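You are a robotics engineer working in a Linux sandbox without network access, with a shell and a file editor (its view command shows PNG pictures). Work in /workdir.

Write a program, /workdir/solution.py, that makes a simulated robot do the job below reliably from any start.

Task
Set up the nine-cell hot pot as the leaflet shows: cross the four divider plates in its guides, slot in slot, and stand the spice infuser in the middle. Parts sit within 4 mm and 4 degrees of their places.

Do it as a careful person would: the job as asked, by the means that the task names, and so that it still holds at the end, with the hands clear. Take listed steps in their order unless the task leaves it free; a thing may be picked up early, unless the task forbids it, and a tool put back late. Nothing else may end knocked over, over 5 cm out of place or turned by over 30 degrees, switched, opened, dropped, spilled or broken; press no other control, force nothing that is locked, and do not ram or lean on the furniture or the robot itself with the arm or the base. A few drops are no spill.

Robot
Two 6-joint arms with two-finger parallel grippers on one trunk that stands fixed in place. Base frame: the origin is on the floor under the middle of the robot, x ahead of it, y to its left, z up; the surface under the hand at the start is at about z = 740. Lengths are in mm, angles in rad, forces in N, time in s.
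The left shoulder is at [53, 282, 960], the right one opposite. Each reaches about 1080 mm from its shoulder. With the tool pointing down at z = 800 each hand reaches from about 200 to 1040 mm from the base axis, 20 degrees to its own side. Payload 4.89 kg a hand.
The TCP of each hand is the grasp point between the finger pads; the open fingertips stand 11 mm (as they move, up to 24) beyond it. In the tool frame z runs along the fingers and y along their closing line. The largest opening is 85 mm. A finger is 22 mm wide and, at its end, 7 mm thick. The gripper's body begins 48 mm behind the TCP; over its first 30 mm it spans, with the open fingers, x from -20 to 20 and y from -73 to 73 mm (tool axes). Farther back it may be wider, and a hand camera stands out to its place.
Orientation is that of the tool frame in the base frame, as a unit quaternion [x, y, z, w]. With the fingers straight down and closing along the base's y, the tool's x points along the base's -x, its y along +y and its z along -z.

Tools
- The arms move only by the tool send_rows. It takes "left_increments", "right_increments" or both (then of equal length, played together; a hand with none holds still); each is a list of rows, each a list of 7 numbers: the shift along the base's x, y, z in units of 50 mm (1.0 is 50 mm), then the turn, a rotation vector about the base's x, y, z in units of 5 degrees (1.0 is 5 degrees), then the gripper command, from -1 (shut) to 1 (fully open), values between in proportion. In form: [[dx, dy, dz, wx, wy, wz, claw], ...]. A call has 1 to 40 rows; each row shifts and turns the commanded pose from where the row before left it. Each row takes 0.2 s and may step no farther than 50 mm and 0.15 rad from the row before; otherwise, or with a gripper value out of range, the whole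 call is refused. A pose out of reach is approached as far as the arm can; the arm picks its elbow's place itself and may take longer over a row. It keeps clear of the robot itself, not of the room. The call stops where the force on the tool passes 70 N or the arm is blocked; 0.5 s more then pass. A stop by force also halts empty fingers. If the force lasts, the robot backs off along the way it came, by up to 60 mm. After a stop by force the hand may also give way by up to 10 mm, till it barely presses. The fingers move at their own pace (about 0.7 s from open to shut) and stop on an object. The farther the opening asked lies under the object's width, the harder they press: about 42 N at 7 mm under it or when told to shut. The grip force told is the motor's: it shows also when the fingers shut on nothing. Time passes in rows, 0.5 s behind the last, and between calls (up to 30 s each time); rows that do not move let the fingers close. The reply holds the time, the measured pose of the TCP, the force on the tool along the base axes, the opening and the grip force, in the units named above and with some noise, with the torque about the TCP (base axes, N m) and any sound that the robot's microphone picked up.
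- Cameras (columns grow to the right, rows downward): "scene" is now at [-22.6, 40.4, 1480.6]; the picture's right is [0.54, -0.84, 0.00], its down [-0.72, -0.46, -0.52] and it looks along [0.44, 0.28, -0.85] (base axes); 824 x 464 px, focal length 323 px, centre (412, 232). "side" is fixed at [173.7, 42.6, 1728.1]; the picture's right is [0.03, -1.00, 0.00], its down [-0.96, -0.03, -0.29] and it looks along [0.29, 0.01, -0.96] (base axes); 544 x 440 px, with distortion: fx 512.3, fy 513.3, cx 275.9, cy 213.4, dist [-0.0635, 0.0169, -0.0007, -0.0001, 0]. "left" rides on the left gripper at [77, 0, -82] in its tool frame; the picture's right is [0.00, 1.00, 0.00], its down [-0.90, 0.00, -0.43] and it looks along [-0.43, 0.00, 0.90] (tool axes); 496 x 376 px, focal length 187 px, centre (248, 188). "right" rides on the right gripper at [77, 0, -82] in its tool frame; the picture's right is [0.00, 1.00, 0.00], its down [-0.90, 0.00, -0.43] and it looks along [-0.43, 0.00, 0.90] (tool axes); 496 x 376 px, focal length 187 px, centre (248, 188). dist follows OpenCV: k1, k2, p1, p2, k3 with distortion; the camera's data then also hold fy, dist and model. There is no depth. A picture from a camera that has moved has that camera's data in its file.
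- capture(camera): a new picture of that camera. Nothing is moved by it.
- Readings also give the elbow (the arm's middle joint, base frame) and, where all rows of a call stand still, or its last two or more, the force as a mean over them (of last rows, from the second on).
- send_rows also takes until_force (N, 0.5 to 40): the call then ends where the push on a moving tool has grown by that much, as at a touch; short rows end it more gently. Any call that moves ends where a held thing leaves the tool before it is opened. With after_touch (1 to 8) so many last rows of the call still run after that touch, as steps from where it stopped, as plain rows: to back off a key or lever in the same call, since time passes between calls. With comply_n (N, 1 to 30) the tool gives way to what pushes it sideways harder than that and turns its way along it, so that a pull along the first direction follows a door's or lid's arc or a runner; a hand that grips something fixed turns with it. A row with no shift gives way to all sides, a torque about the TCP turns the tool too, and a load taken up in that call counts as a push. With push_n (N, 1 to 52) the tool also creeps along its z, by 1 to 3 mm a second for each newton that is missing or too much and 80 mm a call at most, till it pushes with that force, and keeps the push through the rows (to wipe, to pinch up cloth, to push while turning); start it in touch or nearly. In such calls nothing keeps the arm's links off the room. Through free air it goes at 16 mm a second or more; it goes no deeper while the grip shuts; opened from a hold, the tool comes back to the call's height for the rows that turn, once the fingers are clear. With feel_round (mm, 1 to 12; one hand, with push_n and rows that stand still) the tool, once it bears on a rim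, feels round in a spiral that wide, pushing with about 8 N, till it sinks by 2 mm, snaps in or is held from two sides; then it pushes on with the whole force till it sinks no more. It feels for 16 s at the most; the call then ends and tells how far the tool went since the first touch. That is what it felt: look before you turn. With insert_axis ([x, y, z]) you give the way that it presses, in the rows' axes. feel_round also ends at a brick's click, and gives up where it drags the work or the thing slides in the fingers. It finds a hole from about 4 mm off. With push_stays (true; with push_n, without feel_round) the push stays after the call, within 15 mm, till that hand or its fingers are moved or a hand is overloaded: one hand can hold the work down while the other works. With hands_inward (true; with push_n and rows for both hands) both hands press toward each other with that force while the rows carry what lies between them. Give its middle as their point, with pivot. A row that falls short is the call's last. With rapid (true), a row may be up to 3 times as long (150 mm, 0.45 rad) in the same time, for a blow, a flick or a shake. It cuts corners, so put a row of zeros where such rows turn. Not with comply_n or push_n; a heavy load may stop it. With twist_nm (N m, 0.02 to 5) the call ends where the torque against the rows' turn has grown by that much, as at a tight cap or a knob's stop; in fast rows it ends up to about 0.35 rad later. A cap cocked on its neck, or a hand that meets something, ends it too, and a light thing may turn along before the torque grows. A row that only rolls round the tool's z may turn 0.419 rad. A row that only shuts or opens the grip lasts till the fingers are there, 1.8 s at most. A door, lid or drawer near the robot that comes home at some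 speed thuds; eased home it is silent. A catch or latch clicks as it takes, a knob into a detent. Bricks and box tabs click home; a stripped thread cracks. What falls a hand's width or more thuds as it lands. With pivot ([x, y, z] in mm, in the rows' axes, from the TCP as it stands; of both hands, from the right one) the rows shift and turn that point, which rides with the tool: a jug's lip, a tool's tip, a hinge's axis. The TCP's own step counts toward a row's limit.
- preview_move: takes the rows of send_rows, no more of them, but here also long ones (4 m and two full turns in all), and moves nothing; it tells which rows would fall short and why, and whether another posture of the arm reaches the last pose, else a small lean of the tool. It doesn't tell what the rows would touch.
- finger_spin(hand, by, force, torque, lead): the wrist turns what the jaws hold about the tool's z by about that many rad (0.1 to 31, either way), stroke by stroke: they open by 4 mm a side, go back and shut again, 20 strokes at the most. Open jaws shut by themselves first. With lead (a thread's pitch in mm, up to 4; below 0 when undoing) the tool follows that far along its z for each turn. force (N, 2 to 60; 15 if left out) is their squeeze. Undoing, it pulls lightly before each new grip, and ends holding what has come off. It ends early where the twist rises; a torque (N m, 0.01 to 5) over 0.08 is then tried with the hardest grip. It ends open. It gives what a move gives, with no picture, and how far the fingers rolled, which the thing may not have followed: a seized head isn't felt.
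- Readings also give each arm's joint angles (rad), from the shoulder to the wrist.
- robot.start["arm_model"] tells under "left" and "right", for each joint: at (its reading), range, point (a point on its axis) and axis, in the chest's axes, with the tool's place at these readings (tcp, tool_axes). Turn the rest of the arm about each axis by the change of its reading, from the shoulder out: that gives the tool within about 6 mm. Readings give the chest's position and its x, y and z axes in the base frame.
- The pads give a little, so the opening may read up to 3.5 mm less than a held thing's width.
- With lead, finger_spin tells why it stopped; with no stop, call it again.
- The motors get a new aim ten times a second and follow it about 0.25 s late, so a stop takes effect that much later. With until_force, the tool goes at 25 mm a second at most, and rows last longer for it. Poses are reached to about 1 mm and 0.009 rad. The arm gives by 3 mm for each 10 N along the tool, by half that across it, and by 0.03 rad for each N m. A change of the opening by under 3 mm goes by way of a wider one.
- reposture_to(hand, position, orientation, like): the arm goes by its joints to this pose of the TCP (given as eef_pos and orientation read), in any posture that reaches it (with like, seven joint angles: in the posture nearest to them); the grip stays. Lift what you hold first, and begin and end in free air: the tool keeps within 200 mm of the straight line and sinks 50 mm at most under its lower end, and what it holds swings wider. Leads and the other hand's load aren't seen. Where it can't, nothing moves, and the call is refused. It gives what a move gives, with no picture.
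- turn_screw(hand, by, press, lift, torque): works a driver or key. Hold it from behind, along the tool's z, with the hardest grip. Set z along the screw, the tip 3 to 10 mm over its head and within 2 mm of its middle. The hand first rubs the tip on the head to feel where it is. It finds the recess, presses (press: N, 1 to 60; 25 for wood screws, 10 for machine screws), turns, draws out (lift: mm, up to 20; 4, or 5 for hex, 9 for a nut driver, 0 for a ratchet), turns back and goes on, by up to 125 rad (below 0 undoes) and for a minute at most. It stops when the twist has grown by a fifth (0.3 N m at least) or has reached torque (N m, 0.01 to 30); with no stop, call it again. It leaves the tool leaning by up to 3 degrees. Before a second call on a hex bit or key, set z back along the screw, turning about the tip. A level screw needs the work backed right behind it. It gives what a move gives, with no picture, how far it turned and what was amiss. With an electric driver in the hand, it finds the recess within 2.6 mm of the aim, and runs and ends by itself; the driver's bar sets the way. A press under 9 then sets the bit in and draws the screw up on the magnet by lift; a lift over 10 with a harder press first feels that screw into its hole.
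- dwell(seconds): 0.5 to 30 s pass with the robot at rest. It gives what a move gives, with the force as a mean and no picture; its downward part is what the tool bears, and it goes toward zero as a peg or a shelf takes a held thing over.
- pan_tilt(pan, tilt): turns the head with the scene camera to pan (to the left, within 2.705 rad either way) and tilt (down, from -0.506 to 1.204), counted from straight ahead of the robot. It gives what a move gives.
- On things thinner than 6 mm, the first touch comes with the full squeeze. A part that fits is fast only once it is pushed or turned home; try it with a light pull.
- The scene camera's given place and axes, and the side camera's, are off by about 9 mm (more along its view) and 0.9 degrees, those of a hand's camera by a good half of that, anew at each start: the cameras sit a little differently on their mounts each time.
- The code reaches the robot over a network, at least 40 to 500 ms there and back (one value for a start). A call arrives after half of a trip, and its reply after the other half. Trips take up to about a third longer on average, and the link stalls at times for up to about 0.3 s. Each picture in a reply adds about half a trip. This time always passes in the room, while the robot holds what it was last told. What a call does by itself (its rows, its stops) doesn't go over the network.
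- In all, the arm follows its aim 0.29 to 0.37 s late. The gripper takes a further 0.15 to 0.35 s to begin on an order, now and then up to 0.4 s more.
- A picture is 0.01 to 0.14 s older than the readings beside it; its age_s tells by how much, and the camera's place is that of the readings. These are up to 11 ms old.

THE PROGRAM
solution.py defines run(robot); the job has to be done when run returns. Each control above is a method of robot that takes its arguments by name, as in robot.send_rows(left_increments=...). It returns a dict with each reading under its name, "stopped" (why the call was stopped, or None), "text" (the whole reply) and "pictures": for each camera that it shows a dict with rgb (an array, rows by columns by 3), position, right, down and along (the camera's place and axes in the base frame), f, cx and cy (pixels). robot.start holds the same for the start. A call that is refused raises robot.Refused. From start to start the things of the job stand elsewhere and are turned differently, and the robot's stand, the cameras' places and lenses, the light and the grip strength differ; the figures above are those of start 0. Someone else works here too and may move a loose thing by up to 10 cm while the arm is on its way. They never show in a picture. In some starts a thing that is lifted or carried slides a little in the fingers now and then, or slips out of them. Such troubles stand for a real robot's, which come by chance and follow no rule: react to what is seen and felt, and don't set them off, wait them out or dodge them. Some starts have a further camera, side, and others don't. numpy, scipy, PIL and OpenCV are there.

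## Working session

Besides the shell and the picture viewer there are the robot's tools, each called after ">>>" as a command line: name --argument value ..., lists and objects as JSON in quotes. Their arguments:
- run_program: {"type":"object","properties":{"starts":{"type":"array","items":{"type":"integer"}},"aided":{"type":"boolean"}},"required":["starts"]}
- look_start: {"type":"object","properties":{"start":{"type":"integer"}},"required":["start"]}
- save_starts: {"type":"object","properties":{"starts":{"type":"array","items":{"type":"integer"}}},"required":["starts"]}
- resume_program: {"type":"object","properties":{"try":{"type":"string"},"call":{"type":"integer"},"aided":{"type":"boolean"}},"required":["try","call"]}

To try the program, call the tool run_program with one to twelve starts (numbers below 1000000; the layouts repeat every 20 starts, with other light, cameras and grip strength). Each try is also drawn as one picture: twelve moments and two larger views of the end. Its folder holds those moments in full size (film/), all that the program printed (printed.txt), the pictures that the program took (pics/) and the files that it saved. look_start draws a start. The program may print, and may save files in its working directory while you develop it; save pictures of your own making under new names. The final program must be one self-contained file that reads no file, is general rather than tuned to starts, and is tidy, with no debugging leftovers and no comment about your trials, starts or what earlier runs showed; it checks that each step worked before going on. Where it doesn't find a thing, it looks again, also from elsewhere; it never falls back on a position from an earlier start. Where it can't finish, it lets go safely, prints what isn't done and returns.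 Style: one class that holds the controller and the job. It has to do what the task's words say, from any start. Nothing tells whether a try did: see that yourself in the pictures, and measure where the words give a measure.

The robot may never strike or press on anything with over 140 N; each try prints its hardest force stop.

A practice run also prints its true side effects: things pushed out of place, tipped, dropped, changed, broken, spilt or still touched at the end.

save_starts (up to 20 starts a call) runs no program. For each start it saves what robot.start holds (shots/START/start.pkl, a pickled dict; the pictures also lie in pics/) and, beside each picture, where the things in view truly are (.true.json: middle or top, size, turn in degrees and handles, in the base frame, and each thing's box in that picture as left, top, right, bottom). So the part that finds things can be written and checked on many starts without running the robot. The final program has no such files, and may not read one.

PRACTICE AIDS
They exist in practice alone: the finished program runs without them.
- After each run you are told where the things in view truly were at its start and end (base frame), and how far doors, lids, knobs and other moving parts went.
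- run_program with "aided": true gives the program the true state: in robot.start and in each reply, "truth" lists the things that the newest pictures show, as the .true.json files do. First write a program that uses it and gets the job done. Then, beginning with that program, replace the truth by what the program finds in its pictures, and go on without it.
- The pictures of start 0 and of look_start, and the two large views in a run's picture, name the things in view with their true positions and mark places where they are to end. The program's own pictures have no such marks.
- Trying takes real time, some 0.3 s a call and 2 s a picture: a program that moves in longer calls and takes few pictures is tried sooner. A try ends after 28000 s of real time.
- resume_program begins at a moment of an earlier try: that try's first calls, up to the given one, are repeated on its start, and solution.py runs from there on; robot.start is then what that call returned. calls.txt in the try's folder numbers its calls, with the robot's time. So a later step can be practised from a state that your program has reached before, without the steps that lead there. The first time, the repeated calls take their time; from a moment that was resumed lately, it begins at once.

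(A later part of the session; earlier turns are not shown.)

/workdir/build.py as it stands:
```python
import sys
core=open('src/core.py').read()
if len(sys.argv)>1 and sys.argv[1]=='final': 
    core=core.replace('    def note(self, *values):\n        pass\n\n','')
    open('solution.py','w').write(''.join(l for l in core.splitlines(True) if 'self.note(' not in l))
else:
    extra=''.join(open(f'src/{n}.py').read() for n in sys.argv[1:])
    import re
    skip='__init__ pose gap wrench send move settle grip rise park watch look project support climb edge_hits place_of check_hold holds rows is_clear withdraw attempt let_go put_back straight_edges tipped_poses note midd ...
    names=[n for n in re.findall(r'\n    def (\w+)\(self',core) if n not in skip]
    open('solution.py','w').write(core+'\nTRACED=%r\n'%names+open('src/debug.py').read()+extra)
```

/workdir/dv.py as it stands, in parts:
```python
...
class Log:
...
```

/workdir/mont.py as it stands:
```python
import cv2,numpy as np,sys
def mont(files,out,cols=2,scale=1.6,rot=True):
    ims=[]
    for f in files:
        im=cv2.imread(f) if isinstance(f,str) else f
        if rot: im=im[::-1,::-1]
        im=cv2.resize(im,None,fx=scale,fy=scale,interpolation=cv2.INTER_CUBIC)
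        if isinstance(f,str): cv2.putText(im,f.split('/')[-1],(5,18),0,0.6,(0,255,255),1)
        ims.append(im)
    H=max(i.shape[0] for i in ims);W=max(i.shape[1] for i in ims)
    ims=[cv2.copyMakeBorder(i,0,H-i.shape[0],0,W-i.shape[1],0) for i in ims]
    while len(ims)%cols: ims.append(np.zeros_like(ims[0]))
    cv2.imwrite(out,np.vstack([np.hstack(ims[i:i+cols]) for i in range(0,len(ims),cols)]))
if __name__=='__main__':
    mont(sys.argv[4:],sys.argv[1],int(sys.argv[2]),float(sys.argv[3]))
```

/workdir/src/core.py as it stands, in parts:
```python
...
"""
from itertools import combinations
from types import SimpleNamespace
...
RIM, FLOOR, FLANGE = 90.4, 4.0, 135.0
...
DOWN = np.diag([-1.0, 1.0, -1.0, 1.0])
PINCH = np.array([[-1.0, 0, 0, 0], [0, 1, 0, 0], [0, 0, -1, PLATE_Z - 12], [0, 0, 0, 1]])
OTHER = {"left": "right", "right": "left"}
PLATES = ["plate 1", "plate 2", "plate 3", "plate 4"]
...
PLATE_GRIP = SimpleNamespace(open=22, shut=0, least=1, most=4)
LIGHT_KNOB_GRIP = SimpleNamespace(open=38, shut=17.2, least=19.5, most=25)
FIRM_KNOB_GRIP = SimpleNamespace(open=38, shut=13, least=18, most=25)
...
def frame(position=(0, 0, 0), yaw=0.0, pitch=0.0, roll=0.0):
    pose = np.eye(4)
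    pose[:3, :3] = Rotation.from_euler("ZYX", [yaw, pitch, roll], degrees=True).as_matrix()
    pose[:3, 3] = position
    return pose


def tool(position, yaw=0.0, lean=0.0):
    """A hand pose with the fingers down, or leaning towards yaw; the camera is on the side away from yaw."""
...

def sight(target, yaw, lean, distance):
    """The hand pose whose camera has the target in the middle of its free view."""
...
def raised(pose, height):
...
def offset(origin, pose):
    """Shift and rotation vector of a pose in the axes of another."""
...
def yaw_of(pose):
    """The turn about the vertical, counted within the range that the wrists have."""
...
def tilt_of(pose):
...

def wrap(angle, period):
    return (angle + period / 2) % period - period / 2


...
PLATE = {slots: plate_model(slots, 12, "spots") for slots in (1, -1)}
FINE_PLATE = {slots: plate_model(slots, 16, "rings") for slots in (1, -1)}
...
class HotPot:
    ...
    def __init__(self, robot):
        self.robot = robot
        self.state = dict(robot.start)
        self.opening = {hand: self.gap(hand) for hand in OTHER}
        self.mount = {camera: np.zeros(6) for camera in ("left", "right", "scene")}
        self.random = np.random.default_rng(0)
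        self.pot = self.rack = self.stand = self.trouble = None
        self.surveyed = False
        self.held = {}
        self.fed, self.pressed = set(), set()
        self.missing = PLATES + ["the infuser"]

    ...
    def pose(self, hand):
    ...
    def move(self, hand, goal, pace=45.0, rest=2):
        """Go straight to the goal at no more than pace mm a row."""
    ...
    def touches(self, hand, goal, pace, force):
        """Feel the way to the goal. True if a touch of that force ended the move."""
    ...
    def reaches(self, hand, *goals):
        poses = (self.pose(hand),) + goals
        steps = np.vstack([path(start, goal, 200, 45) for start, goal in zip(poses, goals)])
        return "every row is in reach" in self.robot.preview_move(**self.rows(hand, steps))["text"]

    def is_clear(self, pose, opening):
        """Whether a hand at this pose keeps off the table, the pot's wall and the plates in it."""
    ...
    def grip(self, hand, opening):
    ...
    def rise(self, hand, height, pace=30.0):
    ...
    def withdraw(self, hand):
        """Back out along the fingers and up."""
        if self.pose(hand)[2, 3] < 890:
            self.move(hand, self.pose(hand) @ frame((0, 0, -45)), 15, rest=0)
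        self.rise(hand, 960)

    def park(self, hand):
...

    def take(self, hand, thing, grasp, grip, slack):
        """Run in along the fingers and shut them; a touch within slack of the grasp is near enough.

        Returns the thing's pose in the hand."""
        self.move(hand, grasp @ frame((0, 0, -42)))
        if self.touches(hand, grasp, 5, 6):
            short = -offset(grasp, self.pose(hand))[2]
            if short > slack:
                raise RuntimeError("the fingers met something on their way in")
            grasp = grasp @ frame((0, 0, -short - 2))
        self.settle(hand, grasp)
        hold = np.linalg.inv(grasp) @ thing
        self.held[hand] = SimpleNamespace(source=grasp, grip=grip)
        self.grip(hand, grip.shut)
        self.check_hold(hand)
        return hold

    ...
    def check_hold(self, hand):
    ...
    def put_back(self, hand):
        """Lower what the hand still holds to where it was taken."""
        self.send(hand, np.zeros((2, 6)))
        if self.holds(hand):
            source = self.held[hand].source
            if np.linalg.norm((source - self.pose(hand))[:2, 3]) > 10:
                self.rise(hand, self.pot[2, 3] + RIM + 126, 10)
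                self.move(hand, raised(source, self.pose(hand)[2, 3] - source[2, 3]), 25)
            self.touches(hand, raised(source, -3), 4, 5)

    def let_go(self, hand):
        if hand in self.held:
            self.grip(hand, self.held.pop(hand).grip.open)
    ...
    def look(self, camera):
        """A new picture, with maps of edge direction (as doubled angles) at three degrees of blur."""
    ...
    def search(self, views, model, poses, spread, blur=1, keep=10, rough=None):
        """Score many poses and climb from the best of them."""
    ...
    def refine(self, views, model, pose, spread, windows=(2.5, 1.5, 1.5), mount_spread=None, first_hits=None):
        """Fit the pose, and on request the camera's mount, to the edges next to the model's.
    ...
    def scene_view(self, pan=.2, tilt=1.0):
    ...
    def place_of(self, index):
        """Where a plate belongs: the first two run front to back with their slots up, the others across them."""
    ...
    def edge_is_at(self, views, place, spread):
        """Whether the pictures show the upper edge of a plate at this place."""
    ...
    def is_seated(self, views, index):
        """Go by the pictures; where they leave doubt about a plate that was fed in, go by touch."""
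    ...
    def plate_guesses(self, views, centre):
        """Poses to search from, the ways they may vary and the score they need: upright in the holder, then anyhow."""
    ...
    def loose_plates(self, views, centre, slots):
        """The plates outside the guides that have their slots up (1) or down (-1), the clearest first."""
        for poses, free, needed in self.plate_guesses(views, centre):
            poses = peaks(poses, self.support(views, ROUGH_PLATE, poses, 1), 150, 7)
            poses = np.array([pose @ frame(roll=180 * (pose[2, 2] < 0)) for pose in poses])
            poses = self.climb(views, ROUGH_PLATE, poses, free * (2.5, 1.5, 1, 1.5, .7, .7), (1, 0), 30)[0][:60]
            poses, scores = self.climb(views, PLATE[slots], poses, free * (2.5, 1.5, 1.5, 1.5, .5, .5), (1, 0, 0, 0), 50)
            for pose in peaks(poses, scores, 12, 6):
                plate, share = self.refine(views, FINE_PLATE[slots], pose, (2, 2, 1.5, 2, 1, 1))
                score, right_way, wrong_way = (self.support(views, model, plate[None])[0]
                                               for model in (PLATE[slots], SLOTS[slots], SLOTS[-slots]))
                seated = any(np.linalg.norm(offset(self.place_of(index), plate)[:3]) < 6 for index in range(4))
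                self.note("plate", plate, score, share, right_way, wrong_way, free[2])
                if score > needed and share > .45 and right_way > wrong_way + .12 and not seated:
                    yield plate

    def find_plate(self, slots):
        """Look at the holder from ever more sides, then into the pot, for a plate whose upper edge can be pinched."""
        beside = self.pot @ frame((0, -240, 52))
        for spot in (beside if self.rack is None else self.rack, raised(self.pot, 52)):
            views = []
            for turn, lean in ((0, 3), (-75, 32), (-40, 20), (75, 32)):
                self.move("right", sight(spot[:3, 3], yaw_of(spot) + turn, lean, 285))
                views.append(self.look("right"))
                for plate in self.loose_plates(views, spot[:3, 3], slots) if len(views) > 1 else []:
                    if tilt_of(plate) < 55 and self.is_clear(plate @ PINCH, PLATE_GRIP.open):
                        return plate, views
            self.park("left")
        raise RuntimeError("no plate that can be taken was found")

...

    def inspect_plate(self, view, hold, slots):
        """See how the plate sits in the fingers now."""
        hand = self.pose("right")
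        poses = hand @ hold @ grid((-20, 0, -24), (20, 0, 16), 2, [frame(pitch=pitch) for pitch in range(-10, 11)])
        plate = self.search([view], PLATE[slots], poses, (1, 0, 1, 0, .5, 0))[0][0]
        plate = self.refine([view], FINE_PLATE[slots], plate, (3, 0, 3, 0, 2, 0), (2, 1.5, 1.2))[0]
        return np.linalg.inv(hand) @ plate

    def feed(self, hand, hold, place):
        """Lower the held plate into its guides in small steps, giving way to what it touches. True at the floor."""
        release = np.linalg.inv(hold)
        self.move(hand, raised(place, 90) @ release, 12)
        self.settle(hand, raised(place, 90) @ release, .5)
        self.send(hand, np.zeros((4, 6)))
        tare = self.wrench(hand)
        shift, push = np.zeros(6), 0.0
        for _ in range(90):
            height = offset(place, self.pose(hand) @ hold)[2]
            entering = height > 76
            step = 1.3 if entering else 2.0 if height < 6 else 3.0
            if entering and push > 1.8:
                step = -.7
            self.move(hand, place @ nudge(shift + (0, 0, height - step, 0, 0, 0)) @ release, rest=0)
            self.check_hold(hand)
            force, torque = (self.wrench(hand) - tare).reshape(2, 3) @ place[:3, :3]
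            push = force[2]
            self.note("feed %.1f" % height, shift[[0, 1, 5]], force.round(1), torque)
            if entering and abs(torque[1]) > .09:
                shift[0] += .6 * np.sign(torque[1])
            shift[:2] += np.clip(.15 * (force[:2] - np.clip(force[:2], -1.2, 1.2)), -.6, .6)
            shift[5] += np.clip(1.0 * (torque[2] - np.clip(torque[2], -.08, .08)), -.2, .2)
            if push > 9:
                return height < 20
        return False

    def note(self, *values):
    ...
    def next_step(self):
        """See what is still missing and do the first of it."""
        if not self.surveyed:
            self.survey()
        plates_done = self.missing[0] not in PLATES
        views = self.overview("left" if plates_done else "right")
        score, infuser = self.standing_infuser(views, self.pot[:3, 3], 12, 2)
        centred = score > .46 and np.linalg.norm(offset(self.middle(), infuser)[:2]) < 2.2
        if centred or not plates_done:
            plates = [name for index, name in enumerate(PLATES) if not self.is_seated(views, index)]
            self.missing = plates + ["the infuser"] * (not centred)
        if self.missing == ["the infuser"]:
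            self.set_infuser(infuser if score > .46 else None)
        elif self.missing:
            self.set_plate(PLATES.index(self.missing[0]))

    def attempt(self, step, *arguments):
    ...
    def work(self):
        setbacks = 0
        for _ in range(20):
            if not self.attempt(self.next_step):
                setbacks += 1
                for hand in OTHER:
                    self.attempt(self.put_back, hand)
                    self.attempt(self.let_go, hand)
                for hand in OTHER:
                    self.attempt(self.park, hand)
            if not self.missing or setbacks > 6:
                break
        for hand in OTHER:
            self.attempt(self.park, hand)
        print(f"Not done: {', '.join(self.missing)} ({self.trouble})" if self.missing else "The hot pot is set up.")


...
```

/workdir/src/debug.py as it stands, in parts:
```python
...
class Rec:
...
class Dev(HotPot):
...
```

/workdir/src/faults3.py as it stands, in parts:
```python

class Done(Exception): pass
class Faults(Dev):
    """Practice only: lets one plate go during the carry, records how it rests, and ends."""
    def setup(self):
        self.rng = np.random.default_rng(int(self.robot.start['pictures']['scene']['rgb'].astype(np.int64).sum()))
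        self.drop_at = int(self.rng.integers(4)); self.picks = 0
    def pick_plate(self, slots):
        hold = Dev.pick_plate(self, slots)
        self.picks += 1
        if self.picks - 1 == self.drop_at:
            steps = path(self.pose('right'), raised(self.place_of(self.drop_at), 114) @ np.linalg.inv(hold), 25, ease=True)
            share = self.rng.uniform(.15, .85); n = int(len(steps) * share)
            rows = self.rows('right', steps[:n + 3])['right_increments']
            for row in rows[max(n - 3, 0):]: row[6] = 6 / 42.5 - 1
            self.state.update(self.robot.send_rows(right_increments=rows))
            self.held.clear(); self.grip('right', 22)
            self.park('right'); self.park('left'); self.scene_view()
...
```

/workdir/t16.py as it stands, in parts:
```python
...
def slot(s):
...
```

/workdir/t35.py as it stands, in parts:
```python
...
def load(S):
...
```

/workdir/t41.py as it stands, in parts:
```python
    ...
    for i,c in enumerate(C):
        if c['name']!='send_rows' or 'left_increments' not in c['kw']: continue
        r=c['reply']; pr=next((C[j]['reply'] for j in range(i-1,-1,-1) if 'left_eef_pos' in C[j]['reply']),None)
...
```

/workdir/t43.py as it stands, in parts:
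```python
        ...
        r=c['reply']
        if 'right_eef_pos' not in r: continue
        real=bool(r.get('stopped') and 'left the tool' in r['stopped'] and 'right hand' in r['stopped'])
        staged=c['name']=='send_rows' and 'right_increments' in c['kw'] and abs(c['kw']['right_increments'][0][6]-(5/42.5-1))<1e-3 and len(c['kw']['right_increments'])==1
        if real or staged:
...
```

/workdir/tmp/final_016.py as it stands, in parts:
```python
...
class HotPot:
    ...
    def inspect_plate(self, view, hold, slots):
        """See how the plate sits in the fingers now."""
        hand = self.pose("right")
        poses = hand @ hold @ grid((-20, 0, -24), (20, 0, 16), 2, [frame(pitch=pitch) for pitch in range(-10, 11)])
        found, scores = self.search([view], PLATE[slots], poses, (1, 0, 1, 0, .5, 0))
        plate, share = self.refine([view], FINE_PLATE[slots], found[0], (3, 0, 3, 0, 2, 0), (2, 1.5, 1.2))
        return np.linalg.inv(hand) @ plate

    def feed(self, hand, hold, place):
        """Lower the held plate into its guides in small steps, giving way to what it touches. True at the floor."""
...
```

```bash
cd /workdir && cp src/core.py src/core_v4.txt && python t43.py 027_start2 && python - <<'E'
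p='src/core.py'; s=open(p).read()
def rep(a,b):
    global s
    assert s.count(a)==1,(a,s.count(a)); s=s.replace(a,b)
rep('''LIGHT_KNOB_GRIP = Simple''','''WIDE_PLATE_GRIP = SimpleNamespace(open=85, shut=68, least=74, most=82)
LIGHT_KNOB_GRIP = Simple''')
rep('''        self.pot = self.rack = self.stand = self.trouble = None
''','''        self.pot = self.rack = self.stand = self.lost = self.trouble = None
''')
rep('''        if self.pose(hand)[2, 3] < 890:
''','''        if self.pose(hand)[2, 3] < 940:
''')
rep('''    def take(self, hand, thing, grasp, grip, slack):
''','''    def take(self, hand, thing, grasp, grip, slack, run_in=42):
''')
rep('''        self.move(hand, grasp @ frame((0, 0, -42)))
        if self.touches(hand, grasp, 5, 6):''','''        self.move(hand, grasp @ frame((0, 0, -run_in)))
        if self.touches(hand, grasp, 5, 6):''')
rep('''        """Lower what the hand still holds to where it was taken."""
''','''        """Lower what the hand still holds to where it was taken, or remember where it lost a plate."""
''')
rep('''            self.touches(hand, raised(source, -3), 4, 5)
''','''            self.touches(hand, raised(source, -3), 4, 5)
        elif hand in self.held and self.held[hand].grip in (PLATE_GRIP, WIDE_PLATE_GRIP):
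            self.lost = frame((*self.pose(hand)[:2, 3], self.pot[2, 3] + 52))
''')
rep('''        """The plates outside the guides that have their slots up (1) or down (-1), the clearest first."""
''','''        """The plates outside the guides that lie or have their slots up (1) or down (-1), the clearest first."""
''')
rep('''            poses = np.array([pose @ frame(roll=180 * (pose[2, 2] < 0)) for pose in poses])
''','''            poses = np.vstack([poses, poses @ frame(roll=180)])
            poses = poses[poses[:, 2, 2] > -.55]
''')
a=s.index('    def find_plate('); b=s.index('    def inspect_plate(')
s=s[:a]+'''    def find_plates(self, slots):
        """Loose plates and their views: where one was lost, the most tilted first; at the holder; in the pot."""
        lost, self.lost = self.lost, None
        rack = self.pot @ frame((0, -240, 52)) if self.rack is None else self.rack
        for spot in [lost] * (lost is not None) + [rack, raised(self.pot, 52)]:
            views = []
            for turn, lean in ((0, 3), (-75, 32), (-40, 20), (75, 32)):
                self.move("right", sight(spot[:3, 3], yaw_of(spot) + turn, lean, 285))
                views.append(self.look("right"))
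                plates = self.loose_plates(views, spot[:3, 3], slots) if len(views) > 1 else []
                for plate in sorted(plates, key=tilt_of, reverse=True) if spot is lost else plates:
                    yield plate, views
            self.park("left")

    def offer_plate(self, plate, views, slots):
        """Take a lying plate across its width with the left hand and hold it out to the right one.

        Returns its new pose, or None if there is no room to take it."""
        plate = plate @ frame(yaw=180 * (plate[2, 1] < 0))
        meeting = frame((460, self.pot[1, 3] - 150, self.pot[2, 3] + RIM + 75), roll=45)
        for along, spin in product((52, -52), (0, 180)):
            grasp = frame((along, 4, 0), roll=-90) @ DOWN @ frame(yaw=spin)
            at = raised(plate @ grasp, max(self.pot[2, 3] + 12 - plate[2, 3], 0))
            if self.is_clear(at, 85) and self.reaches("left", raised(at, 150), at, raised(at, 150), meeting @ grasp):
                break
        else:
            return None
        self.park("right")
        self.opening["left"] = WIDE_PLATE_GRIP.open
        self.move("left", raised(at, 1000 - at[2, 3]), rest=0)
        self.move("left", plate @ grasp @ frame((0, 0, -90)), 25)
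        plate = self.refine(views + [self.look("left")], FINE_PLATE[slots], plate, (2, 2, 2, 1, 1, 1))[0]
        hold = self.take("left", plate, plate @ grasp, WIDE_PLATE_GRIP, 9, 85)
        self.rise("left", meeting[2, 3], 10)
        self.move("left", meeting @ np.linalg.inv(hold), 15)
        self.check_hold("left")
        return meeting

    def choose_plate(self, slots):
        """A plate whose upper edge the right hand can pinch, and the views of it."""
        for plate, views in self.find_plates(slots):
            if tilt_of(plate) > 55:
                plate, views = self.offer_plate(plate, views, slots), []
            if plate is not None and self.is_clear(plate @ PINCH, PLATE_GRIP.open):
                return plate, views
        raise RuntimeError("no plate that can be taken was found")

    def pick_plate(self, slots):
        """Pinch a loose plate at the middle of its upper edge and lift it clear. Returns its pose in the hand."""
        self.opening["right"] = PLATE_GRIP.open
        plate, views = self.choose_plate(slots)
        self.opening["right"] = PLATE_GRIP.open
        self.move("right", plate @ PINCH @ frame((20, 0, -67)))
        near = self.look("right")
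        if not self.edge_is_at([near], plate, (0, 1, 1, 0, .5, .3)):
            raise RuntimeError("the plate is no longer where it was seen")
        plate = self.refine(views + [near], FINE_PLATE[slots], plate, (2, 2, 1.5, 1.5, 1, 1))[0]
        if tilt_of(plate) < 7:
            # In its holder a plate leans a little; it is drawn out upright, over the middle of its slot.
            plate = frame((plate @ (0, 0, -28, 1))[:3] + (0, 0, 28), yaw_of(plate))
            if np.abs(offset(self.pot, plate)[:2]).max() > FLANGE:
                self.rack = plate
        hold = self.take("right", plate, plate @ PINCH, PLATE_GRIP, 24)
        if "left" in self.held:
            self.held["right"].source = self.rack @ PINCH
            self.grip("left", self.held.pop("left").grip.open)
            self.move("left", self.pose("left") @ frame((0, 0, -160)), 20)
        self.move("right", self.pose("right") @ frame((0, 0, -35)), 8, rest=0)
        hand = self.pose("right")
        self.move("right", tool((*hand[:2, 3], self.pot[2, 3] + RIM + 68 + hold[2, 3]), yaw_of(hand)), 18, rest=0)
        return hold

'''+s[b:]
rep('from itertools import combinations','from itertools import combinations, product')
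rep('''            plates = [name for index, name in enumerate(PLATES) if not self.is_seated(views, index)]
''','''            doubtful = PLATES if self.lost is None else self.missing
            plates = [name for index, name in enumerate(PLATES) if name in doubtful and not self.is_seated(views, index)]
''')
rep('''                for hand in OTHER:
                    self.attempt(self.put_back, hand)
                    self.attempt(self.let_go, hand)
                for hand in OTHER:
                    self.attempt(self.park, hand)
''','''                for hand, step in product(("right", "left"), (self.put_back, self.let_go, self.park)):
                    self.attempt(step, hand)
''')
open(p,'w').write(s)
E
cat > mkres.py <<'E'
import pickle,glob,numpy as np
S=[]
for r in sorted(glob.glob('runs/027_*')+glob.glob('runs/*_start*/state.pkl')):
    if not r.endswith('.pkl'): continue
    s=pickle.load(open(r,'rb')); C=pickle.load(open(r.replace('state','log'),'rb'))['calls']
    c=[c for c in C if c['name']=='send_rows' and 'right_increments' in c['kw'] and abs(c['kw']['right_increments'][-1][6]-(6/42.5-1))<1e-3][-1]
    S.append(dict(key=C[-1]['reply']['t'],mount={k:v.tolist() for k,v in s['mount'].items()},pot=s['pot'].tolist(),rack=s['rack'].tolist(),missing=s['missing'],lost=c['reply']['right_eef_pos']))
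    print(r,len(C),S[-1]['key'])
open('src/res.py','w').write('STATES=%r\n'%S+'''
class Done(Exception): pass
class Resumed(Dev):
    def set_plate(self, index):
        Dev.set_plate(self, index)
        self.sets += 1
        if self.sets >= 1: raise Done
def run(robot):
    rec = Rec(robot); job = Resumed(rec); rec.job = job; job.sets = 0
    s = min(STATES, key=lambda s: abs(s['key'] - robot.start['t']))
    job.mount = {k: np.array(v) for k, v in s['mount'].items()}; job.pot = np.array(s['pot']); job.rack = np.array(s['rack'])
    job.missing = s['missing']; job.surveyed = True; job.lost = frame((*s['lost'][:2], 792))
    try: job.work()
    except Done: job.park('right'); job.scene_view(); print('ONE PLATE SET')
    finally: pickle.dump(dict(calls=rec.calls, start=robot.start), open('log.pkl', 'wb'))
''')
E
python mkres.py && sed -i 's/straight_edges tipped_poses/straight_edges find_plates loose_plates plate_guesses/' build.py && python build.py res && python -c "import solution"
```

```text
027_start2 249 real [ 340. -150.  919.] [([337, -150, 792], 7, 178)]
027_start2 274 real [ 338. -150.  917.] [([336, -149, 792], 6, 180)]Traceback (most recent call last):
  File "/workdir/mkres.py", line 7, in <module>
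    S.append(dict(key=C[-1]['reply']['t'],mount={k:v.tolist() for k,v in s['mount'].items()},pot=s['pot'].tolist(),rack=s['rack'].tolist(),missing=s['missing'],lost=c['reply']['right_eef_pos']))
                      ~~~~~~~~~~~~~~^^^^^
KeyError: 't'
```

>>> resume_program --try "027_start6" --call 188 --aided true

```text
start 6: the program crashed; ended at 291 s after 0 calls; force stops 0; side effects: none; picture: runs/028_start6/film.png
truly, at the start (base frame, mm): square pot middle [495.0, 179.0, 785.0], turned -86.0 degrees; divider plate middle [544.0, -57.0, 792.0], turned -30.0 degrees; divider plate middle [526.0, -88.0, 792.0], turned -30.0 degrees; divider plate middle [508.0, -119.0, 792.0], turned -30.0 degrees; divider plate middle [489.0, -150.0, 792.0], turned -30.0 degrees; spice infuser middle [494.0, 382.0, 792.0], turned 160.0 degrees; plate holder middle [517.0, -102.0, 758.0], turned -120.0 degrees; leaflet middle [781.0, 114.0, 873.0], turned -88.0 degrees; test key middle [492.0, -490.0, 811.0], slid to -0.0 (shut 0.0, open 3.0)
truly, at the end (base frame, mm): square pot middle [495.0, 179.0, 785.0], turned -86.0 degrees; divider plate middle [493.0, 219.0, 784.0], turned 4.0 degrees; divider plate middle [498.0, 139.0, 784.0], turned 4.0 degrees; divider plate middle [518.0, -44.0, 777.0], turned -17.0 degrees; divider plate middle [490.0, -149.0, 792.0], turned -30.0 degrees; spice infuser middle [494.0, 382.0, 792.0], turned 160.0 degrees; test key middle [492.0, -490.0, 811.0], slid to -0.0 (shut 0.0, open 3.0); plate holder middle [517.0, -102.0, 758.0], turned -120.0 degrees; blue lane button middle [521.0, -644.0, 764.0], turned -90.0 degrees; leaflet middle [835.0, -520.0, 873.0], turned -90.0 degrees
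truly, parts that move: test key slides from 0 (shut) to 3 (open) mm: -0 at the start, -0 to -0 on the way, -0 at the end
Traceback (most recent call last):
  File "solution.py", line 1057, in run
    rec = Rec(robot); job = Faults(rec); rec.job = job; job.setup()
                                                        ~~~~~~~~~^^
  File "solution.py", line 1038, in setup
    self.rng = np.random.default_rng(int(self.robot.start['pictures']['scene']['rgb'].astype(np.int64).sum()))
                                         ~~~~~~~~~~~~~~~~~~~~~~~~~~~~^^^^^^^^^
KeyError: 'scene'
```

```bash
cd /workdir && sed -i "s/C\[-1\]\['reply'\]\['t'\]/C[-2]['reply']['t']/; s/print(r,len(C)/print(r,len(C)-1/" mkres.py && python - <<'E'
p='src/core.py'; s=open(p).read()
a='''        self.opening["right"] = PLATE_GRIP.open
        plate, views = self.choose_plate(slots)
'''
assert s.count(a)==1
open(p,'w').write(s.replace(a,'''        plate, views = self.choose_plate(slots)
'''))
E
python mkres.py && sed -i 's/straight_edges tipped_poses/straight_edges find_plates loose_plates plate_guesses/' build.py && python build.py res && python -c "import solution" && tail -3 solution.py
```

```text
runs/027_start0/state.pkl 280 484.1
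runs/027_start1/state.pkl 242 461.7
runs/027_start10/state.pkl 186 283.2
runs/027_start11/state.pkl 53 120.8
runs/027_start2/state.pkl 308 463.9
runs/027_start3/state.pkl 123 199.8
runs/027_start4/state.pkl 51 127.9
runs/027_start5/state.pkl 182 302.1
runs/027_start6/state.pkl 188 290.5
runs/027_start7/state.pkl 121 239.8
runs/027_start8/state.pkl 192 317.1
runs/027_start9/state.pkl 190 337.2
    try: job.work()
    except Done: job.park('right'); job.scene_view(); print('ONE PLATE SET')
    finally: pickle.dump(dict(calls=rec.calls, start=robot.start), open('log.pkl', 'wb'))
```

>>> resume_program --try "027_start6" --call 188 --aided true

```text
start 6: the program ran to its end; ended at 1052 s after 673 calls; force stops 0; side effects: none; picture: runs/029_start6/film.png
truly, at the start (base frame, mm): square pot middle [495.0, 179.0, 785.0], turned -86.0 degrees; divider plate middle [544.0, -57.0, 792.0], turned -30.0 degrees; divider plate middle [526.0, -88.0, 792.0], turned -30.0 degrees; divider plate middle [508.0, -119.0, 792.0], turned -30.0 degrees; divider plate middle [489.0, -150.0, 792.0], turned -30.0 degrees; spice infuser middle [494.0, 382.0, 792.0], turned 160.0 degrees; plate holder middle [517.0, -102.0, 758.0], turned -120.0 degrees; leaflet middle [781.0, 114.0, 873.0], turned -88.0 degrees; test key middle [492.0, -490.0, 811.0], slid to -0.0 (shut 0.0, open 3.0)
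truly, at the end (base frame, mm): square pot middle [495.0, 179.0, 785.0], turned -86.0 degrees; divider plate middle [493.0, 218.0, 784.0], turned 4.0 degrees; divider plate middle [498.0, 138.0, 784.0], turned 4.0 degrees; divider plate middle [518.0, -44.0, 777.0], turned -17.0 degrees; divider plate middle [456.0, 175.0, 784.0], turned 94.0 degrees; spice infuser middle [494.0, 382.0, 792.0], turned 160.0 degrees; test key middle [492.0, -490.0, 811.0], slid to -0.0 (shut 0.0, open 3.0); leaflet middle [781.0, 114.0, 873.0], turned -88.0 degrees; plate holder middle [517.0, -102.0, 758.0], turned -120.0 degrees; blue lane button middle [521.0, -644.0, 764.0], turned -90.0 degrees; leaflet middle [835.0, -520.0, 873.0], turned -90.0 degrees
truly, parts that move: test key slides from 0 (shut) to 3 (open) mm: -0 at the start, -0 to -0 on the way, -0 at the end
SETBACK call 582 the plate did not go into its guides~
ONE PLATE SET
```

```bash
cd /workdir && grep -v " feed " $(ls -d runs/*_start6 | tail -1)/notes.txt | sed -e "s/('squ[^)]*), //g" | cut -c1-170 | head -70
```

```text
  3 299.9 pic right next_step/overview
  4 299.9 pic left next_step/overview
  4 299.9 track_pot>refine (P[495.7 177.7 739.9   3.9   0.    0. ] 0.81)
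  4 299.9 overview>track_pot True
  4 299.9 next_step>overview (right left)
  4 299.9 standing_infuser>search (P[497.7 166.  793.9   0.    0.    0. ] [0.16 0.15 0.15 0.15])
  4 299.9 standing_infuser>refine (P[497.2 166.2 795.9   0.    0.    0. ] 0.14)
  4 299.9 next_step>standing_infuser (0.16 P[497.2 166.2 795.9   0.    0.    0. ])
  4 299.9 edge_is_at>refine (P[456.2 175.  784.3  94.   -0.   -0. ] 0.15)
  4 299.9 is_seated>edge_is_at False
  4 299.9 next_step>is_seated False
  4 299.9 edge_is_at>refine (P[535.3 180.4 782.6  93.9   0.   -0. ] 0.12)
  4 299.9 is_seated>edge_is_at False
  4 299.9 next_step>is_seated False
  6 303.3 pic right choose_plate/find_plates
  8 308.2 pic right choose_plate/find_plates
  8 308.2 loose_plates>refine (P[ 490.  -149.4  793.3  -30.5   -0.2   -0.3] 0.70)
  8 308.2 plate P[ 490.  -149.4  793.3  -30.5   -0.2   -0.3] 0.67 0.70 0.54 0.11 0
  8 308.2 loose_plates>refine (P[ 421.  -108.6  793.2  -30.5   -0.3   -0.4] 0.50)
  8 308.2 plate P[ 421.  -108.6  793.2  -30.5   -0.3   -0.4] 0.53 0.50 0.62 0.33 0
  8 308.2 loose_plates>refine (P[419.1 129.5 792.1   4.1   0.1   0.7] 0.51)
  8 308.2 plate P[419.1 129.5 792.1   4.1   0.1   0.7] 0.43 0.51 0.12 0.68 0
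  8 308.2 loose_plates>refine (P[497.7 134.8 792.3   3.7  -0.4   0.5] 0.48)
  8 308.2 plate P[497.7 134.8 792.3   3.7  -0.4   0.5] 0.38 0.48 -0.29 0.47 0
  8 308.2 loose_plates>refine (P[339.1 126.1 791.8   2.4  -0.2   0.7] 0.42)
  8 308.2 plate P[339.1 126.1 791.8   2.4  -0.2   0.7] 0.24 0.42 0.26 0.04 0
  8 308.2 loose_plates>refine (P[402.8 128.3 792.    4.2   0.1   0.5] 0.43)
  8 308.2 plate P[402.8 128.3 792.    4.2   0.1   0.5] 0.27 0.43 -0.10 -0.02 0
  8 308.2 loose_plates>refine (P[484.1 133.8 792.3   3.8  -0.3   0.4] 0.40)
  8 308.2 plate P[484.1 133.8 792.3   3.8  -0.3   0.4] 0.29 0.40 -0.25 -0.06 0
  8 308.2 loose_plates>refine (P[435.5 130.7 792.    4.1  -0.1   0.6] 0.37)
  8 308.2 plate P[435.5 130.7 792.    4.1  -0.1   0.6] 0.33 0.37 -0.09 0.03 0
  8 308.2 loose_plates>refine (P[339.7 120.6 792.    6.6   0.1  -0.2] 0.40)
  8 308.2 plate P[339.7 120.6 792.    6.6   0.1  -0.2] 0.26 0.40 0.31 0.08 0
  8 308.2 loose_plates>refine (P[ 503.9 -158.2  792.8  -30.6   -0.1   -0.6] 0.36)
  8 308.2 plate P[ 503.9 -158.2  792.8  -30.6   -0.1   -0.6] 0.31 0.36 0.06 0.02 0
  8 308.2 loose_plates>refine (P[515.2 136.2 792.1   3.9  -0.2   0.4] 0.40)
  8 308.2 plate P[515.2 136.2 792.1   3.9  -0.2   0.4] 0.29 0.40 -0.15 -0.02 0
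  8 308.2 loose_plates>refine (P[ 476.  -141.6  792.7  -30.7    0.    -0.6] 0.39)
  8 308.2 plate P[ 476.  -141.6  792.7  -30.7    0.    -0.6] 0.31 0.39 -0.09 -0.07 0
  8 308.2 loose_plates>refine (P[518.6 -44.  778.1 -17.3  -0.  -90.8] 0.83)
  8 308.2 plate P[518.6 -44.  778.1 -17.3  -0.  -90.8] 0.99 0.83 1.11 0.25 1.00
  8 308.2 loose_plates>refine (P[518.5 -44.3 778.5 -17.4   0.2  90.2] 0.66)
  8 308.2 plate P[518.5 -44.3 778.5 -17.4   0.2  90.2] 0.77 0.66 0.25 1.10 1.00
  8 308.2 loose_plates>refine (P[442.3 -20.2 778.8 -17.5   0.6 -90. ] 0.58)
  8 308.2 plate P[442.3 -20.2 778.8 -17.5   0.6 -90. ] 0.71 0.58 0.84 0.22 1.00
  8 308.2 loose_plates>refine (P[ 489.9 -148.9  794.2  -30.6   -0.2   -0.3] 0.68)
  8 308.2 plate P[ 489.9 -148.9  794.2  -30.6   -0.2   -0.3] 0.70 0.68 0.54 0.11 1.00
  8 308.2 loose_plates>refine (P[594.9 -67.9 778.  -17.4   0.4 -90.5] 0.59)
  8 308.2 plate P[594.9 -67.9 778.  -17.4   0.4 -90.5] 0.68 0.59 0.90 0.49 1.00
  8 308.2 loose_plates>refine (P[594.8 -68.2 777.9 -17.5   0.6  89.7] 0.51)
  8 308.2 plate P[594.8 -68.2 777.9 -17.5   0.6  89.7] 0.56 0.51 0.50 0.89 1.00
  8 308.2 loose_plates>refine (P[442.1 -20.4 779.2 -17.5   0.6  90.6] 0.50)
  8 308.2 plate P[442.1 -20.4 779.2 -17.5   0.6  90.6] 0.55 0.50 0.22 0.83 1.00
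  8 308.2 loose_plates>refine (P[533.9 -49.  778.7 -17.3   0.1  90.2] 0.45)
  8 308.2 plate P[533.9 -49.  778.7 -17.3   0.1  90.2] 0.52 0.45 0.17 0.07 1.00
  8 308.2 loose_plates>refine (P[534.  -48.8 778.4 -17.3  -0.  -90.6] 0.46)
  8 308.2 plate P[534.  -48.8 778.4 -17.3  -0.  -90.6] 0.52 0.46 0.08 0.17 1.00
  8 308.2 loose_plates>refine (P[502.9 -39.3 778.5 -17.4   0.3  89.7] 0.46)
  8 308.2 plate P[502.9 -39.3 778.5 -17.4   0.3  89.7] 0.52 0.46 0.06 0.02 1.00
  8 308.2 loose_plates>refine (P[ 421.1 -107.6  794.7  -30.9    0.2   -0.3] 0.49)
  8 308.2 plate P[ 421.1 -107.6  794.7  -30.9    0.2   -0.3] 0.53 0.49 0.63 0.33 1.00
  8 308.2 loose_plates>refine (P[503.  -39.1 778.2 -17.3  -0.1 -90.7] 0.47)
  8 308.2 plate P[503.  -39.1 778.2 -17.3  -0.1 -90.7] 0.51 0.47 0.02 0.06 1.00
  8 308.2 choose_plate>offer_plate None
  9 308.2 offer_plate>reaches False
 10 308.2 offer_plate>reaches False
 11 308.2 offer_plate>reaches False
 12 308.2 offer_plate>reaches False
 12 308.2 choose_plate>offer_plate None
```

```bash
cd /workdir && python - <<'E'
from dv import *
L=Log('029_start6')
for c in L.calls:
    if c['name']=='preview_move': print(c['reply']['text'][:330].replace('\n',' '),len(c['kw']['left_increments']))
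E
grep -v "loose_plates\| plate P\|reaches\|offer_plate None" runs/029_start6/notes.txt | awk '/ feed /{n++; if(n>9 && n%15) next} !/ feed /{n=0} {print}' | sed -n '17,85p' | cut -c1-130
```

```text
left hand would fall short: row 3, 4, 5, 6, 7, 8, 9, 10, 11, 12, 13, 14, 15 (row 3: the arm would meet the other arm; short by 24.0 mm and 0.349 rad; no clear posture reaches the last pose from here; it does with the tool turned by [-0.262, 0.0, 0.0] rad about the base axes) 15
left hand would fall short: row 2, 3, 4, 5, 6, 7, 8, 9, 10, 11, 12 (row 2: the arm would meet the other arm; short by 45.0 mm and 0.279 rad; no clear posture reaches the last pose from here; it does with the tool turned by [-0.262, 0.0, 0.0] rad about the base axes) 12
left hand would fall short: row 3, 4, 5, 6, 7, 8, 9, 10, 11, 12, 13, 14, 15 (row 3: the arm would meet the other arm; short by 28.0 mm and 0.367 rad; no clear posture reaches the last pose from here; it does with the tool turned by [0.192, -0.122, 0.14] rad about the base axes) 15
left hand would fall short: row 2, 3, 4, 5, 6, 7, 8, 9, 10, 11, 12 (row 2: the arm would meet the other arm; short by 35.0 mm and 0.192 rad; no clear posture reaches the last pose from here; it does with the tool turned by [0.192, -0.14, 0.122] rad about the base axes) 12
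left hand would fall short: row 3, 4, 5, 6, 7, 8, 9, 10, 11, 12, 13, 14, 15 (row 3: the arm would meet the other arm; short by 25.0 mm and 0.349 rad; no clear posture reaches the last pose from here; it does with the tool turned by [0.192, -0.122, 0.14] rad about the base axes) 15
left hand would fall short: row 2, 3, 4, 5, 6, 7, 8, 9, 10, 11, 12 (row 2: the arm would meet the other arm; short by 44.0 mm and 0.262 rad; no clear posture reaches the last pose from here; it does with the tool turned by [0.192, -0.14, 0.122] rad about the base axes) 12
 14 308.2 pick_plate>choose_plate (P[ 421.  -108.6  793.2  -30.5   -0.3   -0.4] (right right))
 16 320.3 pic right set_plate/pick_plate
 16 320.3 edge_is_at>refine (P[ 420.9 -108.7  793.2  -30.6   -0.3   -0.4] 0.47)
 16 320.3 pick_plate>edge_is_at True
 16 320.3 pick_plate>refine (P[ 420.9 -108.6  793.1  -30.5   -0.4   -0.3] 0.50)
 18 324.5 take>touches False
 23 330.7 pick_plate>take P[  0.   0.  28. 180.   0. 180.]
 25 335.2 set_plate>pick_plate P[  0.   0.  28. 180.   0. 180.]
 27 340.3 pic right set_plate/set_plate
 27 340.3 track_pot>refine (P[495.3 177.8 739.9   3.9   0.    0. ] 0.79)
 27 340.3 set_plate>track_pot True
 28 340.3 pic left set_plate/set_plate
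 28 340.3 inspect_plate>search (P[456.9 172.9 898.1  93.6  -0.3   0. ] [0.3 0.3 0.3 0.3])
 28 340.3 inspect_plate>refine (P[456.9 173.1 898.9  93.6  -0.6   0. ] 0.33)
 28 340.3 set_plate>inspect_plate P[  1.2   0.   28.6 180.    0.6 180. ]
 32 347.0 feed 90.2 [0. 0. 0.] [0.7 0.3 1.9] [ 0.   -0.08 -0.02]
 33 348.0 feed 88.1 [0. 0. 0.] [-0.2  0.1  1. ] [0.01 0.01 0.  ]
 34 348.9 feed 89.4 [0. 0. 0.] [-0.3  0.   0.2] [-0.04 -0.01  0.01]
 35 349.9 feed 87.6 [0. 0. 0.] [0.7 0.9 1.6] [ 0.01 -0.18  0.02]
 36 350.8 feed 87.3 [-0.6  0.   0. ] [-1.4 -0.4  5.3] [-0.04 -0.46 -0.09]
 37 351.8 feed 87.2 [-1.23  0.   -0.01] [1.6 0.9 4.5] [-0.   -0.46  0.03]
 38 352.7 feed 88.2 [-1.78  0.   -0.01] [ 0.9 -0.1  3.1] [-0.02 -0.17  0.  ]
 39 353.6 feed 88.4 [-2.38  0.   -0.01] [0.5 0.8 1.2] [-0.01 -0.03 -0.02]
 40 354.6 feed 87.9 [-2.38  0.   -0.01] [0.4 0.4 2.8] [ 0.01 -0.16  0.  ]
 46 360.4 feed 88.6 [-5.36  0.08 -0.01] [ 1.   0.7 -0.3] [-0.   -0.02  0.02]
 61 374.8 feed 87.1 [-7.55  0.12 -0.01] [-0.  -0.3  2.3] [-0.03 -0.33 -0.02]
 76 389.1 feed 85.8 [-12.27   0.21  -0.01] [1.4 0.  3.5] [ 0.   -0.26  0.02]
 91 403.7 feed 88.2 [-16.44   0.33  -0.01] [0.4 0.9 2.2] [ 0.01 -0.09  0.  ]
106 417.9 feed 85.5 [-20.57   0.33  -0.01] [0.5 0.4 1. ] [-0.04  0.02  0.01]
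121 432.2 feed 84.7 [-25.84   0.39  -0.01] [1.3 1.2 3.1] [-0.01 -0.3  -0.04]
121 432.2 set_plate>feed False
124 436.3 pic right set_plate/set_plate
124 436.3 track_pot>refine (P[495.2 178.  739.9   4.    0.    0. ] 0.80)
124 436.3 set_plate>track_pot True
125 436.3 pic left set_plate/set_plate
125 436.3 inspect_plate>search (P[455.3 174.1 895.9  94.2  -0.6   0. ] [0.31 0.31 0.31 0.31])
125 436.3 inspect_plate>refine (P[455.3 174.3 896.3  94.2  -0.7   0. ] 0.33)
125 436.3 set_plate>inspect_plate P[  0.9   0.   29.1 180.    1.3 180. ]
131 444.5 feed 90.1 [0. 0. 0.] [-0.3  0.5  0.1] [-0.   -0.04  0.01]
132 445.4 feed 87.6 [0. 0. 0.] [ 0.5  0.3 -0.3] [-0.03 -0.02  0.01]
133 446.4 feed 86.9 [0. 0. 0.] [0.3 0.9 0.9] [-0.   -0.07  0.02]
134 447.4 feed 86.4 [0. 0. 0.] [1.  0.7 3.2] [-0.   -0.45  0.06]
135 448.3 feed 85.4 [-0.6  0.   0. ] [0.2 1.2 3. ] [-0.04 -0.43  0.02]
136 449.4 feed 86.1 [-1.2  0.   0. ] [ 0.4 -0.4  2.3] [-0.01 -0.38 -0.01]
137 450.3 feed 85.9 [-1.8  0.   0. ] [0.5 1.3 2.6] [ 0.02 -0.37  0.06]
138 451.2 feed 87.0 [-2.4   0.01  0.  ] [-0.2  0.6  2.1] [ 0.01 -0.27  0.02]
139 452.2 feed 86.8 [-3.    0.01  0.  ] [0.7 0.1 0.8] [0.01 0.03 0.02]
145 457.9 feed 85.9 [-5.4  -0.08  0.  ] [1.7 0.8 3.2] [-0.01 -0.48  0.06]
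160 472.2 feed 84.4 [-11.94  -0.1    0.  ] [0.7 0.3 1.6] [-0.03 -0.08  0.02]
175 486.6 feed 82.8 [-20.34  -0.09   0.12] [0.5 0.4 2.3] [ 0.03 -0.34 -0.05]
190 500.8 feed 82.6 [-28.74  -0.01   0.14] [-0.1  0.   2.9] [ 0.03 -0.38  0.03]
205 515.2 feed 79.9 [-37.75  -0.01   0.14] [-1.1  1.1  3.3] [ 0.   -0.38  0.02]
220 529.8 feed 77.1 [-44.95   0.14   0.19] [-1.2 -0.4  4.5] [-0.07 -0.59 -0.13]
220 529.8 set_plate>feed False
223 534.7 pic right set_plate/set_plate
223 534.7 track_pot>refine (P[495.3 178.  739.9   4.    0.    0. ] 0.80)
223 534.7 set_plate>track_pot True
224 534.7 pic left set_plate/set_plate
224 534.7 inspect_plate>search (P[454.7 176.7 898.1  94.1  -3.4  -0.2] [0.35 0.35 0.34 0.34])
224 534.7 inspect_plate>refine (P[454.8 176.1 897.9  94.2  -3.9  -0.2] 0.35)
224 534.7 set_plate>inspect_plate P[   0.5    0.    27.9 -180.     4.8 -180. ]
231 544.8 feed 89.3 [0. 0. 0.] [-2.1 -0.1  0.1] [-0.02 -0.04  0.01]
232 545.8 feed 88.1 [-0.14  0.    0.  ] [-0.1  0.   2.4] [ 0.06 -0.25  0.03]
233 546.7 feed 87.6 [-0.74  0.    0.  ] [ 0.8 -1.   0.5] [ 0.01 -0.07 -0.03]
234 547.7 feed 87.9 [-0.74  0.    0.  ] [-0.3 -0.1  3.3] [-0.   -0.32  0.01]
235 548.6 feed 87.1 [-1.34  0.    0.  ] [-1.3  0.1  2.8] [-0.02 -0.32 -0.04]
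236 549.6 feed 86.9 [-1.95  0.    0.  ] [-0.4 -0.5  3.9] [-0.   -0.36 -0.02]
237 550.5 feed 87.9 [-2.55  0.    0.  ] [-0.4  0.4  1.2] [-0.03 -0.17 -0.01]
238 551.5 feed 88.3 [-3.15  0.    0.  ] [-0.8 -0.8  0.3] [ 0.01 -0.13  0.02]
```

```bash
cd /workdir && python - <<'E'
import glob,re,numpy as np
sc=[];sh=[];ref=[]
for f in sorted(glob.glob('runs/*/notes.txt')):
    if int(f[5:8])<9 or f[5:8] in('028','029'): continue
    last=None
    for l in open(f):
        m=re.search(r'inspect_plate>search .*\] \[([\d.]+)',l)
        if m: sc.append((float(m.group(1)),f[5:-10]))
        m=re.search(r'inspect_plate>refine .*\] ([\d.]+)\)',l)
        if m: ref.append(float(m.group(1)))
        m=re.search(r' feed [-\d.]+ \[\s*([-\d.]+)\s+([-\d.]+)\s+([-\d.]+)',l)
        if m: sh.append([abs(float(x)) for x in m.groups()])
print(len(sc),sorted(sc)[:8],np.percentile([s[0] for s in sc],[5,25,50])); print(np.sort(ref)[:8],np.median(ref)); print(np.max(sh,0),np.percentile(sh,99,axis=0))
E
grep "inspect_plate>" runs/029_start6/notes.txt | cut -c1-120 | grep -v set_plate
```

```text
281 [(0.46, '009_start9'), (0.48, '018_start6'), (0.49, '009_start22'), (0.5, '012_start33'), (0.5, '027_start2'), (0.51, '012_start27'), (0.51, '013_start6'), (0.51, '018_start14')] [0.52 0.57 0.6 ]
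[0.3  0.31 0.32 0.32 0.34 0.35 0.35 0.35] 0.55
[3.07 1.75 0.95] [2.36   0.9662 0.52  ]
 28 340.3 inspect_plate>search (P[456.9 172.9 898.1  93.6  -0.3   0. ] [0.3 0.3 0.3 0.3])
 28 340.3 inspect_plate>refine (P[456.9 173.1 898.9  93.6  -0.6   0. ] 0.33)
125 436.3 inspect_plate>search (P[455.3 174.1 895.9  94.2  -0.6   0. ] [0.31 0.31 0.31 0.31])
125 436.3 inspect_plate>refine (P[455.3 174.3 896.3  94.2  -0.7   0. ] 0.33)
224 534.7 inspect_plate>search (P[454.7 176.7 898.1  94.1  -3.4  -0.2] [0.35 0.35 0.34 0.34])
224 534.7 inspect_plate>refine (P[454.8 176.1 897.9  94.2  -3.9  -0.2] 0.35)
324 635.3 inspect_plate>search (P[456.2 173.8 897.1  93.8  -3.2   0.2] [0.35 0.35 0.35 0.34])
324 635.3 inspect_plate>refine (P[456.2 174.4 897.3  93.8  -4.    0.2] 0.34)
424 734.6 inspect_plate>search (P[454.7 176.6 897.2  93.9  -2.7  -0.2] [0.35 0.34 0.34 0.34])
424 734.6 inspect_plate>refine (P[454.7 176.7 897.2  93.9  -2.6  -0.2] 0.34)
509 820.5 inspect_plate>search (P[456.  176.1 908.2  93.6 -11.8  -0. ] [0.25 0.25 0.25 0.25])
509 820.5 inspect_plate>refine (P[456.  176.2 907.5  93.6 -12.5  -0. ] 0.25)
620 991.7 inspect_plate>search (P[457.2 173.9 894.2  94.    0.1  -0.1] [0.61 0.61 0.61 0.61])
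620 991.7 inspect_plate>refine (P[457.1 174.7 895.8  94.   -0.2  -0.1] 0.54)
```

```bash
cd /workdir && python - <<'E'
p='src/core.py'; s=open(p).read()
def rep(a,b):
    global s
    assert s.count(a)==1,(a,s.count(a)); s=s.replace(a,b)
rep('''        plate = self.search([view], PLATE[slots], poses, (1, 0, 1, 0, .5, 0))[0][0]
        plate = self.refine([view], FINE_PLATE[slots], plate, (3, 0, 3, 0, 2, 0), (2, 1.5, 1.2))[0]
''','''        found, scores = self.search([view], PLATE[slots], poses, (1, 0, 1, 0, .5, 0))
        if scores[0] < .37:
            raise RuntimeError("the plate does not sit in the fingers as it should")
        plate = self.refine([view], FINE_PLATE[slots], found[0], (3, 0, 3, 0, 2, 0), (2, 1.5, 1.2))[0]
''')
rep('''            if push > 9:
                return height < 20
''','''            if push > 9 or np.abs(shift).max() > 7:
                return height < 20
''')
rep('''        for poses, free, needed in self.plate_guesses(views, centre):
''','''        known = [self.place_of(index) for index, name in enumerate(PLATES) if name not in self.missing]
        for poses, free, needed in self.plate_guesses(views, centre):
''')
rep('''                seated = any(np.linalg.norm(offset(self.place_of(index), plate)[:3]) < 6 for index in range(4))
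                self.note("plate", plate, score, share, right_way, wrong_way, free[2])
                if score > needed and share > .45 and right_way > wrong_way + .12 and not seated:
                    yield plate
''','''                self.note("plate", plate, score, share, right_way, wrong_way, free[2])
                if score > needed and share > .45 and right_way > wrong_way + .12:
                    if not any(coplanar(plate, other) for other in known):
                        known.append(plate)
                        yield plate
''')
rep('''def wrap(angle, period):''','''def coplanar(plate, other):
    """A plate's pattern repeats, so it also matches itself shifted along its own plane."""
    return abs(offset(other, plate)[1]) < 10 and abs(plate[:3, 1] @ other[:3, 1]) > .97


def wrap(angle, period):''')
rep('''        meeting = frame((460, self.pot[1, 3] - 150, self.pot[2, 3] + RIM + 75), roll=45)
''','''        meeting = frame((460, self.pot[1, 3] - 150, self.pot[2, 3] + RIM + 75), roll=45)
        self.park("right")
''')
rep('''            return None
        self.park("right")
''','''            return None
''')
open(p,'w').write(s)
E
python build.py res && python -c "import solution"
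cat > nt.sh <<'E'
#!/bin/bash
d=$(ls -d runs/*_start$1 | tail -1); echo $d
grep -v " feed \|loose_plates>\|standing_infuser\|edge_is_at>\|track_pot>\|>overview\|pic \|is_seated>\|inspect_plate>refine" $d/notes.txt | awk '/ plate P/ && $(NF-4)<0.55 {next} {print}' | sed -e "s/('squ[^)]*), //g; s/  */ /g" | cut -c1-${3:-150} | head -${2:-60}
E
chmod +x nt.sh
```

```text
(no output)
```

>>> resume_program --try "027_start6" --call 188 --aided true

```text
start 6: the program ran to its end; ended at 406 s after 77 calls; force stops 0; side effects: none; picture: runs/030_start6/film.png
truly, at the start (base frame, mm): square pot middle [495.0, 179.0, 785.0], turned -86.0 degrees; divider plate middle [544.0, -57.0, 792.0], turned -30.0 degrees; divider plate middle [526.0, -88.0, 792.0], turned -30.0 degrees; divider plate middle [508.0, -119.0, 792.0], turned -30.0 degrees; divider plate middle [489.0, -150.0, 792.0], turned -30.0 degrees; spice infuser middle [494.0, 382.0, 792.0], turned 160.0 degrees; plate holder middle [517.0, -102.0, 758.0], turned -120.0 degrees; leaflet middle [781.0, 114.0, 873.0], turned -88.0 degrees; test key middle [492.0, -490.0, 811.0], slid to -0.0 (shut 0.0, open 3.0)
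truly, at the end (base frame, mm): square pot middle [495.0, 179.0, 785.0], turned -86.0 degrees; divider plate middle [492.0, 218.0, 784.0], turned 4.0 degrees; divider plate middle [498.0, 139.0, 784.0], turned 4.0 degrees; divider plate middle [518.0, -44.0, 777.0], turned -17.0 degrees; divider plate middle [455.0, 175.0, 784.0], turned 94.0 degrees; spice infuser middle [494.0, 382.0, 792.0], turned 160.0 degrees; test key middle [492.0, -490.0, 811.0], slid to -0.0 (shut 0.0, open 3.0); leaflet middle [781.0, 114.0, 873.0], turned -88.0 degrees; plate holder middle [517.0, -102.0, 758.0], turned -120.0 degrees; blue lane button middle [521.0, -644.0, 764.0], turned -90.0 degrees; leaflet middle [835.0, -520.0, 873.0], turned -90.0 degrees
truly, parts that move: test key slides from 0 (shut) to 3 (open) mm: -0 at the start, -0 to -0 on the way, -0 at the end
ONE PLATE SET
```

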